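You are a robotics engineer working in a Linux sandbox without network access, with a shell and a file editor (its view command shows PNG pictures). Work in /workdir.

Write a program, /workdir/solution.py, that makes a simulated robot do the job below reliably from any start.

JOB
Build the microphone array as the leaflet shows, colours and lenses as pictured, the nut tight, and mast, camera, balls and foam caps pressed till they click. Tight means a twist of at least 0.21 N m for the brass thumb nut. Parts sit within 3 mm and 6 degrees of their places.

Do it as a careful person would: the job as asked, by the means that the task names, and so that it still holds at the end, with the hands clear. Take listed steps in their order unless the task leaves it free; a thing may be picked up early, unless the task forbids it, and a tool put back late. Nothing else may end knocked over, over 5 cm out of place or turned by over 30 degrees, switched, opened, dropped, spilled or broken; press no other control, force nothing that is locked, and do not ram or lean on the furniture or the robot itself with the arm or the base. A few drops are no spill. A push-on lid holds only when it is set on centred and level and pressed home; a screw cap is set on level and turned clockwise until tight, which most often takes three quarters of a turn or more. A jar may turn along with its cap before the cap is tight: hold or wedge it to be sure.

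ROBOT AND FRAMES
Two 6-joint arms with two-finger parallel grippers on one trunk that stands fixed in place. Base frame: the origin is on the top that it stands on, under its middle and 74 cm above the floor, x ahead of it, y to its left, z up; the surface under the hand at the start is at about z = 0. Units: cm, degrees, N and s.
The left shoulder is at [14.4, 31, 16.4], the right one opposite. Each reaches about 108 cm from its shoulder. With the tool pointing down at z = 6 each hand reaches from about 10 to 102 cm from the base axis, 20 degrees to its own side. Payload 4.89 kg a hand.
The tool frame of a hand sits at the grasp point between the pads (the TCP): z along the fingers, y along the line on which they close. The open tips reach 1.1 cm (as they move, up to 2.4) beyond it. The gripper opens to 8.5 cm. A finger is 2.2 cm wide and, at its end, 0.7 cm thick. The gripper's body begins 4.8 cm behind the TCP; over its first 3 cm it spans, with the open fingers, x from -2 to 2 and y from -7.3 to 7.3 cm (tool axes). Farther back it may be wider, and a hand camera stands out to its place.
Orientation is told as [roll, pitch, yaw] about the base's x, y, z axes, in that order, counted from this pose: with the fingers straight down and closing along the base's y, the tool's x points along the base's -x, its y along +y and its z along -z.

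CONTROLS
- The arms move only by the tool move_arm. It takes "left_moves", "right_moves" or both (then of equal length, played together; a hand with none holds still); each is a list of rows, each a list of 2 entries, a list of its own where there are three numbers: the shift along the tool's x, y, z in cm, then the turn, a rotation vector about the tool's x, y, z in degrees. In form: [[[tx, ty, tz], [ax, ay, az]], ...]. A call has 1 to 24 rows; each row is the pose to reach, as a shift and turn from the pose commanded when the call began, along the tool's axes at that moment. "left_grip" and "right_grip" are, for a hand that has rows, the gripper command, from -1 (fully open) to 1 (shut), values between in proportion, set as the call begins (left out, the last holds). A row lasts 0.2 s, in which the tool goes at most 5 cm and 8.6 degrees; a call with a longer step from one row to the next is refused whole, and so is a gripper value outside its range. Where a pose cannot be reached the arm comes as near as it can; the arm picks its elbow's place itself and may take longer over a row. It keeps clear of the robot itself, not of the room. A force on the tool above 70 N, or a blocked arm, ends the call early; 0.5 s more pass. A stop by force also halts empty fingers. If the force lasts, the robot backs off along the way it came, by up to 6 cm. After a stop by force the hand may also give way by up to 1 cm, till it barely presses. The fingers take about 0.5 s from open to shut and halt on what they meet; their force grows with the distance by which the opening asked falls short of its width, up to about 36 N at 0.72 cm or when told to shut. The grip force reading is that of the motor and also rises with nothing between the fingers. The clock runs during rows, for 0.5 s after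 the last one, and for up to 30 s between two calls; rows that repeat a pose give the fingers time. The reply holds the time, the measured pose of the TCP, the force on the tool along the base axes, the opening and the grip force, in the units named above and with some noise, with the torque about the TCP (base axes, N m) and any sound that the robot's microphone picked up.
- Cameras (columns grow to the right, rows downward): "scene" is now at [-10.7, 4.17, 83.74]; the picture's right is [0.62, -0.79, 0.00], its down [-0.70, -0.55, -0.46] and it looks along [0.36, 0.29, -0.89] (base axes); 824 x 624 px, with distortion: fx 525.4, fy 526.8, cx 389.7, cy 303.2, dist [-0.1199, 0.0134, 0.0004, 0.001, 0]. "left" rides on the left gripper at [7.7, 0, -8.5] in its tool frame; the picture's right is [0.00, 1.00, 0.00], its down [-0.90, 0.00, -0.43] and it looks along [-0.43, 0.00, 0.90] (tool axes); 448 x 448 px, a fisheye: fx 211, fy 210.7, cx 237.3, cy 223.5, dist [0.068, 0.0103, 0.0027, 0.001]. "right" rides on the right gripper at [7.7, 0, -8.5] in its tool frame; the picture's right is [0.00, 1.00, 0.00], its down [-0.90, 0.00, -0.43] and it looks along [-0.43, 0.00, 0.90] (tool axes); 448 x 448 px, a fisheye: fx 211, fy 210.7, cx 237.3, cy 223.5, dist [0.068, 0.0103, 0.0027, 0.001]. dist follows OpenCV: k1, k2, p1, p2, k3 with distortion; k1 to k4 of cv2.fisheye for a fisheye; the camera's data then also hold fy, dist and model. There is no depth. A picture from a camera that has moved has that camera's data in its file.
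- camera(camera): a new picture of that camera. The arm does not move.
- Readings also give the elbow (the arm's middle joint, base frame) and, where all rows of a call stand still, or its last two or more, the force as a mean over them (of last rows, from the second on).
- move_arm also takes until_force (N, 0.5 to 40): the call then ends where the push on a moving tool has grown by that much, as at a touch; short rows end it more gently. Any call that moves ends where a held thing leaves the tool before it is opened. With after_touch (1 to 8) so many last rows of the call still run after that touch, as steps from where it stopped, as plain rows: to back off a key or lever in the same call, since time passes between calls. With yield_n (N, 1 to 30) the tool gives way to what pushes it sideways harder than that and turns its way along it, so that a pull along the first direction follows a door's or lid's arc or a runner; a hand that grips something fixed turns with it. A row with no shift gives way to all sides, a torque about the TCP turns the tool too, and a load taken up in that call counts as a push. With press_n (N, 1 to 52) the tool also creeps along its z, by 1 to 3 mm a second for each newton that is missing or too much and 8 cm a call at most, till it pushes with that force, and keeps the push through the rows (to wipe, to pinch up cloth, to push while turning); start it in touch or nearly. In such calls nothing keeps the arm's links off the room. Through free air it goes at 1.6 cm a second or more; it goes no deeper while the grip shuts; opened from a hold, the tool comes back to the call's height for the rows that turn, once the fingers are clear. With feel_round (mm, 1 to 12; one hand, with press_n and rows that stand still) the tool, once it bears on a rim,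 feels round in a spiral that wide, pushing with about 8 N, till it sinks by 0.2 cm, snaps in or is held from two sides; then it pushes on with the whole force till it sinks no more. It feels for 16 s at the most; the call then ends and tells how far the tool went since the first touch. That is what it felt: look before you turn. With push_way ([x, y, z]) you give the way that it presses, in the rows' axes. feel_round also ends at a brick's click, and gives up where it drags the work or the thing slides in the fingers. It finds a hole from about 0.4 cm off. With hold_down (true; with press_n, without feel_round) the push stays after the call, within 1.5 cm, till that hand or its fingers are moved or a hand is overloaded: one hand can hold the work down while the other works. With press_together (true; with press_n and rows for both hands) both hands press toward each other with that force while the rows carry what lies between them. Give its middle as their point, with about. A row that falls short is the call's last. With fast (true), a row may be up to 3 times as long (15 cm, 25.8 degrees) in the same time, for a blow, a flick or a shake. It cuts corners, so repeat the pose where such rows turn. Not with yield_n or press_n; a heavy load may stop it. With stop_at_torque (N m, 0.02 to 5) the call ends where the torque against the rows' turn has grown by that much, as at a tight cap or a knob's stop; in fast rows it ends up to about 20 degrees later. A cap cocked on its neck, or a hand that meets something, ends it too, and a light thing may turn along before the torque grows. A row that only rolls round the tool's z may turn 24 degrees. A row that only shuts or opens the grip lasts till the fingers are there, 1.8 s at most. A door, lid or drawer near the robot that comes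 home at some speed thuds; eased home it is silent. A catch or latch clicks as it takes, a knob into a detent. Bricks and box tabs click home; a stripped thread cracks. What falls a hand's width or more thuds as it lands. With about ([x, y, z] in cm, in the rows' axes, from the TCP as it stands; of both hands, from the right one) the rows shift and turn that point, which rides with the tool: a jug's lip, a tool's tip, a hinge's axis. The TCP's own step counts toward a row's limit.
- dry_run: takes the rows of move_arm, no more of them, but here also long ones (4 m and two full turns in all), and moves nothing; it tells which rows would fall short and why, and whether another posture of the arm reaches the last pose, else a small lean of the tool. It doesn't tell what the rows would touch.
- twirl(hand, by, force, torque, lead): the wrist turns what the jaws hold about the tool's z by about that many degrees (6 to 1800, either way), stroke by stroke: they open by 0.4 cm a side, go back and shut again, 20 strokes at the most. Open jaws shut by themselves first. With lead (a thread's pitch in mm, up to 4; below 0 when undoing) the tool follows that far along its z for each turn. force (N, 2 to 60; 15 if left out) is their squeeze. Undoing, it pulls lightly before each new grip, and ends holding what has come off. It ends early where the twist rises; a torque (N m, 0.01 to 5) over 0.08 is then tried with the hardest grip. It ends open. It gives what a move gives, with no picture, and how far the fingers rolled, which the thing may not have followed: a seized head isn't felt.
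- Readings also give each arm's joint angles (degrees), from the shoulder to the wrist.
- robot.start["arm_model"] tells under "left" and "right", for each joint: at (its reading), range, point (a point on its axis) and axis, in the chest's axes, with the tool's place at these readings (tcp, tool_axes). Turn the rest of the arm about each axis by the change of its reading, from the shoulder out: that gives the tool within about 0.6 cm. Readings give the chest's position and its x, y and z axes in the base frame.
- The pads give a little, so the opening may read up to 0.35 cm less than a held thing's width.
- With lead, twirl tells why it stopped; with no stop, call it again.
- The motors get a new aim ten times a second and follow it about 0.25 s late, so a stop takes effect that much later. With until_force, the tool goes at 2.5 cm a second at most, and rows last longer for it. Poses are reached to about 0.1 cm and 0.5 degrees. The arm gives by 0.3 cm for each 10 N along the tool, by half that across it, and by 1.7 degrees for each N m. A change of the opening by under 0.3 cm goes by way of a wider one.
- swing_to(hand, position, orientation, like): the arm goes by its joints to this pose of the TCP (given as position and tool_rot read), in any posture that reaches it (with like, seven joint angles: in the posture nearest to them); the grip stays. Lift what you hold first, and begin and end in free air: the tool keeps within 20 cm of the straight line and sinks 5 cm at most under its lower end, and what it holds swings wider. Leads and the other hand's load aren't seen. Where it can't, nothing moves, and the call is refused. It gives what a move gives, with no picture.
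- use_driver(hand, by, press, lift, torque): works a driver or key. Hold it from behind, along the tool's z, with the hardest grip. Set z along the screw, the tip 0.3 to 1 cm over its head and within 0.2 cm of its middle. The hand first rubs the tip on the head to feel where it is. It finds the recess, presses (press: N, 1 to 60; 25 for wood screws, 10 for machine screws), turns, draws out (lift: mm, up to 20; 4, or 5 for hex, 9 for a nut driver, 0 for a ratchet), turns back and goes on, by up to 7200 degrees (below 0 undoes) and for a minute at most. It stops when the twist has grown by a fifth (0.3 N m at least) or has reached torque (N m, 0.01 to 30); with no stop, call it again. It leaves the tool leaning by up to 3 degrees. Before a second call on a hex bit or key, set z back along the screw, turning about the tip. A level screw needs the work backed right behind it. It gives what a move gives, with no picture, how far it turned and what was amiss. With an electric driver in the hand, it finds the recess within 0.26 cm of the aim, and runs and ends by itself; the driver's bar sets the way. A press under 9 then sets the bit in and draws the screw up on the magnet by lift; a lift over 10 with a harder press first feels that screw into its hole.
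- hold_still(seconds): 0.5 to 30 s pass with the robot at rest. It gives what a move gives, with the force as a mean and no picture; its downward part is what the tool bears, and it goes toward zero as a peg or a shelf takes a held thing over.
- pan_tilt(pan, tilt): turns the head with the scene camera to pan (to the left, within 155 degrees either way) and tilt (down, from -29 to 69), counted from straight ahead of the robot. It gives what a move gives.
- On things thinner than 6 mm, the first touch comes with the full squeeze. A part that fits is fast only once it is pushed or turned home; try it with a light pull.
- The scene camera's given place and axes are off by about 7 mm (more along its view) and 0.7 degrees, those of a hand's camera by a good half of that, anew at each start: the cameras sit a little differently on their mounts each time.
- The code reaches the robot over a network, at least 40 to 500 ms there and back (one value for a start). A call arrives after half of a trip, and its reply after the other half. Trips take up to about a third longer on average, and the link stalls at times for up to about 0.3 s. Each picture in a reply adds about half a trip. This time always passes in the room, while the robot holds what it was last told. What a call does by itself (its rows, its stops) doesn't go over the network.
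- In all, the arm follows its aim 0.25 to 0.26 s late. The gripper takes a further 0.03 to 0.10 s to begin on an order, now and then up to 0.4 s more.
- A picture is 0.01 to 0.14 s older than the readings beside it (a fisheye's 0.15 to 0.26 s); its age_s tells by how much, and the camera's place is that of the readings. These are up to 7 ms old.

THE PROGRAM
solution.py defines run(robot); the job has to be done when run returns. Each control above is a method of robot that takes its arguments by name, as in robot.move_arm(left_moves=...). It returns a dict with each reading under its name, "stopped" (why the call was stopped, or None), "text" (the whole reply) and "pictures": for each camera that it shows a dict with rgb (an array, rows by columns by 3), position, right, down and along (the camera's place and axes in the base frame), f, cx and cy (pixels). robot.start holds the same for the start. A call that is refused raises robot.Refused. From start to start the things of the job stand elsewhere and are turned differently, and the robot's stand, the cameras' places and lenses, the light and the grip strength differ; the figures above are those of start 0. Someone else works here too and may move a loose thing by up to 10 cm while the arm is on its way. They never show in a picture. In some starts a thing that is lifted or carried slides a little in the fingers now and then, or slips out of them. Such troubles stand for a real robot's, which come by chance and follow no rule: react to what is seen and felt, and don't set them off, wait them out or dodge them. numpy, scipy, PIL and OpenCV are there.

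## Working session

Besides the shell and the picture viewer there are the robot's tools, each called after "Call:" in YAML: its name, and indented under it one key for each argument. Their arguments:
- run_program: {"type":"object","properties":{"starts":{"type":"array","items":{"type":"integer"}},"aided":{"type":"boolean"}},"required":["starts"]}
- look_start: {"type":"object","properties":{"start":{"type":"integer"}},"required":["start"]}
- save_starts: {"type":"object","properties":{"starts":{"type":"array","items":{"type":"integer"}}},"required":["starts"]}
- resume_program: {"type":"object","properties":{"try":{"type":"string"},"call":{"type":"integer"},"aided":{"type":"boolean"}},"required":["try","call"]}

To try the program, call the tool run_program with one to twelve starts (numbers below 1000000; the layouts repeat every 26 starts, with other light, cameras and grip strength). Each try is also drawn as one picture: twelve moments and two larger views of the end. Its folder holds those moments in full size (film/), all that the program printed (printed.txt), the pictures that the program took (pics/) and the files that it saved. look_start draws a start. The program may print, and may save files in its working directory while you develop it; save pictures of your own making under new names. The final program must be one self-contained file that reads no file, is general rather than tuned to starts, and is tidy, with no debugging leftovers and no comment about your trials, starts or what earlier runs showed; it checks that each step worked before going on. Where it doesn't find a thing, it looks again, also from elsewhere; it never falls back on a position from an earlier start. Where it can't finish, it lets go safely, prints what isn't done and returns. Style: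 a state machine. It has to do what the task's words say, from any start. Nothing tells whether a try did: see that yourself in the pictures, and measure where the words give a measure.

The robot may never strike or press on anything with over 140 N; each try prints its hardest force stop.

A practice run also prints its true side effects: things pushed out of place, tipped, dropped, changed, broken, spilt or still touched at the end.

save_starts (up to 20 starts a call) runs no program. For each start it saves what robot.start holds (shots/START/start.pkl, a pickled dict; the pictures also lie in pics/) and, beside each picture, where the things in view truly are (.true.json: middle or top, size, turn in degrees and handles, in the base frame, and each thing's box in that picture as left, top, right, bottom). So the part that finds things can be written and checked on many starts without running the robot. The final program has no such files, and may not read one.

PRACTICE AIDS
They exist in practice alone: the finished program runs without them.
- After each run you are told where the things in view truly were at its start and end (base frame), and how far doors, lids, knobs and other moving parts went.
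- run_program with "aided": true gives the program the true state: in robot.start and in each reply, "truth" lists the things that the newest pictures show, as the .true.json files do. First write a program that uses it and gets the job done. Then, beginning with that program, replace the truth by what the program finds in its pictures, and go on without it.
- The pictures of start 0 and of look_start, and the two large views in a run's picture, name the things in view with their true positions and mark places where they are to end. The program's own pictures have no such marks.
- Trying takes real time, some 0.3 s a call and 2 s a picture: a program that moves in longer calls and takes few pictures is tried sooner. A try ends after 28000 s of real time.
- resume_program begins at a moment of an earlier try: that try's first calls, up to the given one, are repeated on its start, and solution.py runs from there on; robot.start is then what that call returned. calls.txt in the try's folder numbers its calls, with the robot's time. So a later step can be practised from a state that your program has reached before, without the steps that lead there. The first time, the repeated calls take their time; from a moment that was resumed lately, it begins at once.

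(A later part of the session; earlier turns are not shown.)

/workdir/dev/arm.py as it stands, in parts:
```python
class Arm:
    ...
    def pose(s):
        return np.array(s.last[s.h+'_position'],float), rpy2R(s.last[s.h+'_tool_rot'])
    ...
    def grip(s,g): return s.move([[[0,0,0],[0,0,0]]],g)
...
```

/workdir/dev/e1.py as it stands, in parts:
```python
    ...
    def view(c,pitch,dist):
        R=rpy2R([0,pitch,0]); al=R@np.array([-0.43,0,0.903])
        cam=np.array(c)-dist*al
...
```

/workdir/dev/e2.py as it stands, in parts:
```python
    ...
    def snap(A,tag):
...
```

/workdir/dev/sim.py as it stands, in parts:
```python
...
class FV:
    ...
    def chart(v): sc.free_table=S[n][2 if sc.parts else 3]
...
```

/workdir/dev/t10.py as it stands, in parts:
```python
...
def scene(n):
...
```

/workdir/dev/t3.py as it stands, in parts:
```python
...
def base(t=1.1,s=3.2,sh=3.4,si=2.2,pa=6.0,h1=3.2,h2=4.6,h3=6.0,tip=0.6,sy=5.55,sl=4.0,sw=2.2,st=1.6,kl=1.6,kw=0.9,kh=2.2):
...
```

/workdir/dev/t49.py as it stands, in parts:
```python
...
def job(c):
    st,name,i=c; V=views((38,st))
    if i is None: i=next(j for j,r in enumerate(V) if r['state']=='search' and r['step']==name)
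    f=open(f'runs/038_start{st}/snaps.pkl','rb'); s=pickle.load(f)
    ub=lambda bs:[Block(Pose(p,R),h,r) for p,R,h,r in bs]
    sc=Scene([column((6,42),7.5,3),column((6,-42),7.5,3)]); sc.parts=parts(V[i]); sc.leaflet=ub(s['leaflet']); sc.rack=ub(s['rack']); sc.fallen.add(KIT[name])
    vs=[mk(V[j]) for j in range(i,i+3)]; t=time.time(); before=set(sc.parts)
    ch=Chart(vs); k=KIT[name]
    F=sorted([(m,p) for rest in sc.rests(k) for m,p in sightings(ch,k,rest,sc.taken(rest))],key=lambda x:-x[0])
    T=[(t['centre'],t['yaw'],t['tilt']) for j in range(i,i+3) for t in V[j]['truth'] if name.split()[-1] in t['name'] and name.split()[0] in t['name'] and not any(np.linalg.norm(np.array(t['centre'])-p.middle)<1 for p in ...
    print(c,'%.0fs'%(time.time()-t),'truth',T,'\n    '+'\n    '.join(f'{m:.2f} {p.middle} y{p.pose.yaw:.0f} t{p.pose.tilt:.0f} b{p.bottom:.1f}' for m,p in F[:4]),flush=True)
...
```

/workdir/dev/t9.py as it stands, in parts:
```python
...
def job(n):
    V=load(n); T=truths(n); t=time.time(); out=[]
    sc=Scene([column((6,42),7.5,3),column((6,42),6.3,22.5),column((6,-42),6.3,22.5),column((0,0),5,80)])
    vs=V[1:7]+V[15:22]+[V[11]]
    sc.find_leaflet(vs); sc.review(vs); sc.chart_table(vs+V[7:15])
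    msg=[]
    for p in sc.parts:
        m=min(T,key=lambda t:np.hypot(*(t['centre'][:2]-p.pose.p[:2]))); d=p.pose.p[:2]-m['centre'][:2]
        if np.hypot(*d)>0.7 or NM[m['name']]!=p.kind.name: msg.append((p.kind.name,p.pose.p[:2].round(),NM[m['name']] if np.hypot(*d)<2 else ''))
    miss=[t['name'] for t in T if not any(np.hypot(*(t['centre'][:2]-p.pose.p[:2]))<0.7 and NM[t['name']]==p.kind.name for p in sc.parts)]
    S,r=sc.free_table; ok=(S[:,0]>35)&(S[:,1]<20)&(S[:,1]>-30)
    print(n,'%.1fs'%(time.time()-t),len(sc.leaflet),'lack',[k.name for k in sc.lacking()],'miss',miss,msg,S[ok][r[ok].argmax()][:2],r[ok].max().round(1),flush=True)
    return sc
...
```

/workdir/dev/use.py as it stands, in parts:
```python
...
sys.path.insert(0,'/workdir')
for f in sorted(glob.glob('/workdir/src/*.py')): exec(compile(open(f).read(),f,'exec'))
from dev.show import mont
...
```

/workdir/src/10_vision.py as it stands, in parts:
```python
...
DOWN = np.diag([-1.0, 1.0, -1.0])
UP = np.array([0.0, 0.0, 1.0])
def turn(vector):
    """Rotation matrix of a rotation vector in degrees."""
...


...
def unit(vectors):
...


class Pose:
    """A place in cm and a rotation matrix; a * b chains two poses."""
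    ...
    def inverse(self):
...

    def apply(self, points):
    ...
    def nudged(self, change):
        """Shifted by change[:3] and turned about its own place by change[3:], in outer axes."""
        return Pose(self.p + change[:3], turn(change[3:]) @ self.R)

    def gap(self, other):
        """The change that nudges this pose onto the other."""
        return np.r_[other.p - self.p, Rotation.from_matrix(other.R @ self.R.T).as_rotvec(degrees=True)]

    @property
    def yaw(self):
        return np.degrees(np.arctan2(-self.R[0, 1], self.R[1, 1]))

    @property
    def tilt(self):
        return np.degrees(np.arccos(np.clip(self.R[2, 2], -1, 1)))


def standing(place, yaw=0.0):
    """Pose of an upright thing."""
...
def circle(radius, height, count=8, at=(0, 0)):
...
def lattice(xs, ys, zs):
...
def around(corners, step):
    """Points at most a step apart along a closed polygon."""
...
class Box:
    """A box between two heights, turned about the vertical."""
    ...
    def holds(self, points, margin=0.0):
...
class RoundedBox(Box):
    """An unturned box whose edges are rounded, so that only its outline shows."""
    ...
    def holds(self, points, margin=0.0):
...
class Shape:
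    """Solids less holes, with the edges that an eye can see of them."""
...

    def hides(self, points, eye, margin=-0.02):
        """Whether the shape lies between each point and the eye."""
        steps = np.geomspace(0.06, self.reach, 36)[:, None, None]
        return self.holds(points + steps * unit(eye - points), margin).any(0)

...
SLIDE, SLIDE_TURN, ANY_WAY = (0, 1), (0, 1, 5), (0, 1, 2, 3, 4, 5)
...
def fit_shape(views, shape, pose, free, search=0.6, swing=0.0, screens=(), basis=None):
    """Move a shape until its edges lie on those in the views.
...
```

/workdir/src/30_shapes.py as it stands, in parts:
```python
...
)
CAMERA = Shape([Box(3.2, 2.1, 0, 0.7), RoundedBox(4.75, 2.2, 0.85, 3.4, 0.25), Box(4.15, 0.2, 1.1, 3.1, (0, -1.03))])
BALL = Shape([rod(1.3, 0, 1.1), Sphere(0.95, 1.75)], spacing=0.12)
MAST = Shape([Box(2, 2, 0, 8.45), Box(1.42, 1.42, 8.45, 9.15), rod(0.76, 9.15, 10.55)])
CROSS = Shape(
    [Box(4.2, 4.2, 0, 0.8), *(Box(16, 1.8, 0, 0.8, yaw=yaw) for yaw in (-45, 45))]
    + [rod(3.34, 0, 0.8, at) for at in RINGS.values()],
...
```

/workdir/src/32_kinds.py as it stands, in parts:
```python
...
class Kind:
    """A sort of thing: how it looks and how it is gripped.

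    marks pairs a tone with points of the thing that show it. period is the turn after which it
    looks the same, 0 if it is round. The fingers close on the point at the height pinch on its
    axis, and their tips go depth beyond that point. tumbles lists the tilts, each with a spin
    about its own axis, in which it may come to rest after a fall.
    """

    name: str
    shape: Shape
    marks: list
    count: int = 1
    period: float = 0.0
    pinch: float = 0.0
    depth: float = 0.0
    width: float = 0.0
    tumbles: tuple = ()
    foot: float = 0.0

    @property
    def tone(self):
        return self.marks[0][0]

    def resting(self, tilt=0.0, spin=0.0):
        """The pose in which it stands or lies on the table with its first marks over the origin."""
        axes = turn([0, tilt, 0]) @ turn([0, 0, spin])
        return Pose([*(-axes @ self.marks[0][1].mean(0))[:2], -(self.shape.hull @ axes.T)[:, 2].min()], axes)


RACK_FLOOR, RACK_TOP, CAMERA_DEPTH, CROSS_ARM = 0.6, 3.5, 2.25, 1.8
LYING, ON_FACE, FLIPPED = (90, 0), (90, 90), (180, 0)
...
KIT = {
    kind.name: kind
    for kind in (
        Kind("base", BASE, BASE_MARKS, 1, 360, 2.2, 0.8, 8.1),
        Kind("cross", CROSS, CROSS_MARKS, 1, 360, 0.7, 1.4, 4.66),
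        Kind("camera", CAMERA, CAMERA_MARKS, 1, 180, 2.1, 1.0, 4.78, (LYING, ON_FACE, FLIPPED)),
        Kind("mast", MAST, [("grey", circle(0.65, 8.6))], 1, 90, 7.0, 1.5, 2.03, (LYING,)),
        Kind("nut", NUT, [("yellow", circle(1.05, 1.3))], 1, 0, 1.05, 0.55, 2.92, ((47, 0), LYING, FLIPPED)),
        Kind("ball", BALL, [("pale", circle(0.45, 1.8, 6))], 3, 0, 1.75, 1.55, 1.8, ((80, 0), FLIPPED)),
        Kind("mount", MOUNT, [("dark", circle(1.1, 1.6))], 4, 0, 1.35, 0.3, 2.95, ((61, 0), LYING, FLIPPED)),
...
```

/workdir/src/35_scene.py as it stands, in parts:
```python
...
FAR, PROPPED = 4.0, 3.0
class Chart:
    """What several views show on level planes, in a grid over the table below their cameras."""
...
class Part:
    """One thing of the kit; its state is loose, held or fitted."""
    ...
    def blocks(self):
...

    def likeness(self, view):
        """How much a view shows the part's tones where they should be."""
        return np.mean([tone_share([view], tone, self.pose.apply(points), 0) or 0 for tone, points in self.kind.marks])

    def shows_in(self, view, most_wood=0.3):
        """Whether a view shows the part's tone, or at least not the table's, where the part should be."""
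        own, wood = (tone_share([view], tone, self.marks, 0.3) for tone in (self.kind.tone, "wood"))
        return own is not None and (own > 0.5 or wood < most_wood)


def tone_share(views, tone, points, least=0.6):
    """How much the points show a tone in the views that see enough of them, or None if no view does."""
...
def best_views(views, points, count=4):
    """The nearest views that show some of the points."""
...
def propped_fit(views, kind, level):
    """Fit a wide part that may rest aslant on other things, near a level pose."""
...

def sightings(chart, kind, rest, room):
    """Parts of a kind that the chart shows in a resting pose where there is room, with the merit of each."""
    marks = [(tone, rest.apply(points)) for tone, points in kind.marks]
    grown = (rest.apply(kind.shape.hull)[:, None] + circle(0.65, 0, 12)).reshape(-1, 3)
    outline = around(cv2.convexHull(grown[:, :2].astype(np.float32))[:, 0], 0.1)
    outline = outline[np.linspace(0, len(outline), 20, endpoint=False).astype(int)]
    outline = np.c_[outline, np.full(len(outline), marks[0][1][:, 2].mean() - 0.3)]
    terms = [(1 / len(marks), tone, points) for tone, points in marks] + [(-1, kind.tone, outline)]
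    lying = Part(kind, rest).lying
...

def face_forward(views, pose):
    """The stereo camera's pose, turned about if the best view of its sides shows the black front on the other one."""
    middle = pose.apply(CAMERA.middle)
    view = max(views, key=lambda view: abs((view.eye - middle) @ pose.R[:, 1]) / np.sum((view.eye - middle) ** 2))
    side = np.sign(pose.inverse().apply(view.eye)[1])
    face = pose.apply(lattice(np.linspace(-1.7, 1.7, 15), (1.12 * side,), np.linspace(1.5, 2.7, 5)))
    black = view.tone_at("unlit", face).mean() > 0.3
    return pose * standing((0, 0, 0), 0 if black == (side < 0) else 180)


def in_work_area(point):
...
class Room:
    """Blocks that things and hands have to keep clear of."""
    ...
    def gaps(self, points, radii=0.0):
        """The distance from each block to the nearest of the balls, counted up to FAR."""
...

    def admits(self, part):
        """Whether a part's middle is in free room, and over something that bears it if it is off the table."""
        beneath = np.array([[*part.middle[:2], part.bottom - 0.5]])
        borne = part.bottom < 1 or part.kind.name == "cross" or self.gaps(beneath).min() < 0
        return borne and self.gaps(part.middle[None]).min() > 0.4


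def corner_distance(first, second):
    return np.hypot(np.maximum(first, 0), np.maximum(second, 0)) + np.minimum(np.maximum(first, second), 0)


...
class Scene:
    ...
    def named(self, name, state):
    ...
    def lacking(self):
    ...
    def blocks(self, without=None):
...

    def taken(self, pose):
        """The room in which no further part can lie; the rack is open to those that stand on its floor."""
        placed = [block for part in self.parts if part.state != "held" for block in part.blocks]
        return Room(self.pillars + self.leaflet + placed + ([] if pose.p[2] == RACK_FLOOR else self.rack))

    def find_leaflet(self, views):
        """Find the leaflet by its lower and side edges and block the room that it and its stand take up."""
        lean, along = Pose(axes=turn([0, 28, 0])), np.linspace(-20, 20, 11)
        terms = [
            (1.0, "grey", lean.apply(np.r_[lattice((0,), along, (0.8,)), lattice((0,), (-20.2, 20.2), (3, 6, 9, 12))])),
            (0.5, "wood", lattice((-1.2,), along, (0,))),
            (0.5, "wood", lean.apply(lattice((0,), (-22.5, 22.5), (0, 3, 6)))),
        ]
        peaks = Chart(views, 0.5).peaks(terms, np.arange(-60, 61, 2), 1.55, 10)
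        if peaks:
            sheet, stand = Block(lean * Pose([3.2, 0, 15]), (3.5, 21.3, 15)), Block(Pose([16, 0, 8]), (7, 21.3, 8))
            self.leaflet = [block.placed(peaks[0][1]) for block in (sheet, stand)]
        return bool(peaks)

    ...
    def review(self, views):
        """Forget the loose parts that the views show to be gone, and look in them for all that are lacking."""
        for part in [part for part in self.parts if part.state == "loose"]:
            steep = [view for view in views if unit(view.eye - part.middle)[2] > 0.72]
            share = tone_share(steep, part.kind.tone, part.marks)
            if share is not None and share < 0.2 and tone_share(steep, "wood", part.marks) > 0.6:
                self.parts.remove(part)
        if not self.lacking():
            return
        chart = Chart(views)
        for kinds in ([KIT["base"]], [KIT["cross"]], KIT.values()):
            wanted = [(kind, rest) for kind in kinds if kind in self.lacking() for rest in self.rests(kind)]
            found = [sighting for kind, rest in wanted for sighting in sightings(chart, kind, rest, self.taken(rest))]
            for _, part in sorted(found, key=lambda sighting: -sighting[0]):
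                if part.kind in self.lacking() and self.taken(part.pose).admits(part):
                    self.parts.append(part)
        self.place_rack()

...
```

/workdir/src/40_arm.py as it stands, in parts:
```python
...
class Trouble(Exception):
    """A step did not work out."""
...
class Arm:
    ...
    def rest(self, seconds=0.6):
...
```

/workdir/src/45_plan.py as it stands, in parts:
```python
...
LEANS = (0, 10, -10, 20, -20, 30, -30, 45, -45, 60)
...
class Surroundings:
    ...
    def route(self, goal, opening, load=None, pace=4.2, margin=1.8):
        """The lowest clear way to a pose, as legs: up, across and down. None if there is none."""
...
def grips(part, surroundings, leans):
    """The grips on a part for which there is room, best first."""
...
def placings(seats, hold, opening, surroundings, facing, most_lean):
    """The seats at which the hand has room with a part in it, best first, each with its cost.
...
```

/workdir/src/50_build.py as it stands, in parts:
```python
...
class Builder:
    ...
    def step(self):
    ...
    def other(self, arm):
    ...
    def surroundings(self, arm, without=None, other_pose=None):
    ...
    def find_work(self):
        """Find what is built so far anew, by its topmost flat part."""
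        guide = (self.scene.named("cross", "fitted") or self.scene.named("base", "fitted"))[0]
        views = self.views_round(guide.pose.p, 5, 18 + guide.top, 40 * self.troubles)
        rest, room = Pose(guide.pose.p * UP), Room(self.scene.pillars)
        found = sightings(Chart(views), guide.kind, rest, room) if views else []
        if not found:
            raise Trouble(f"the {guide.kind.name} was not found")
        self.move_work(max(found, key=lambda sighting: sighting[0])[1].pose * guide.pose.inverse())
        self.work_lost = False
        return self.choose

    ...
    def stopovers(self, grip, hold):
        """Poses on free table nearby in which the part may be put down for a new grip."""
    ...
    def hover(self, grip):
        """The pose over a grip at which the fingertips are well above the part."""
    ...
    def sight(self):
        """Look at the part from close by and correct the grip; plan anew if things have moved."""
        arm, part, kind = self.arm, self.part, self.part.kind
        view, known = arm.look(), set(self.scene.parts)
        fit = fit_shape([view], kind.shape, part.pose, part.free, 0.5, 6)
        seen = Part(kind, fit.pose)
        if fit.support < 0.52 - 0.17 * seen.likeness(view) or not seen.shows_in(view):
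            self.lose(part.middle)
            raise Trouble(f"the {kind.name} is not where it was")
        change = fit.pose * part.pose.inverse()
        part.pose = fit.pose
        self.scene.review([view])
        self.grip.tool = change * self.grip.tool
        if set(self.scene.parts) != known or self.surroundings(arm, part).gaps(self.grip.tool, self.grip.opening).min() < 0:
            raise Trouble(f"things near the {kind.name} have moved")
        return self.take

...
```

View /workdir/m.png

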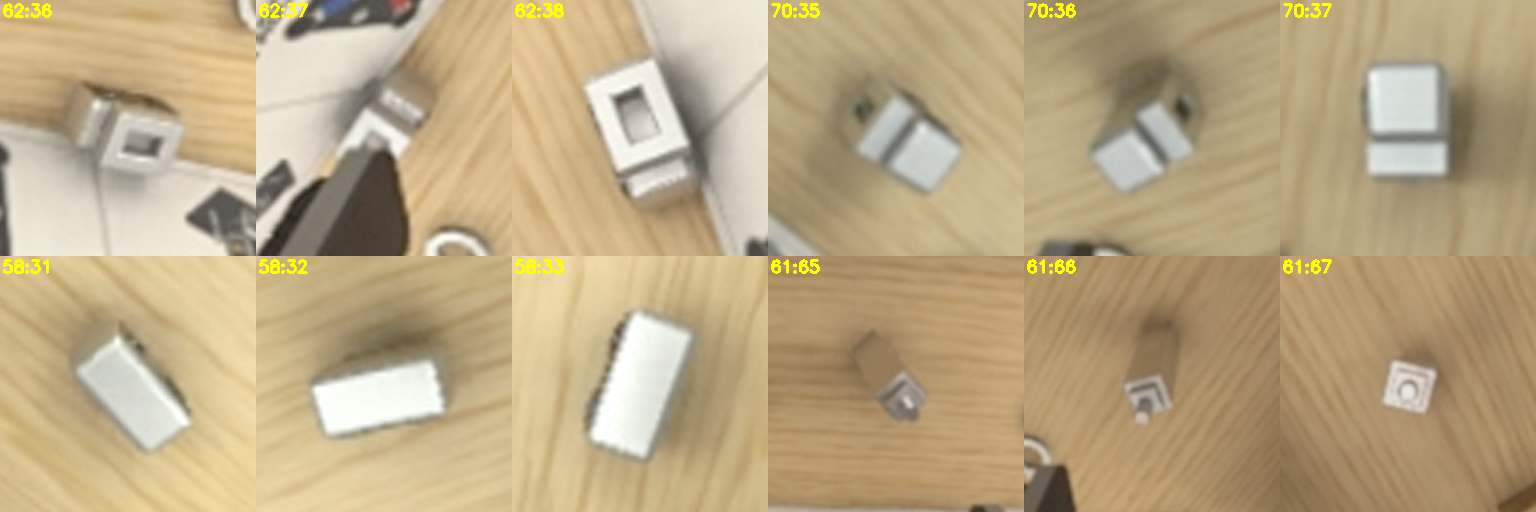

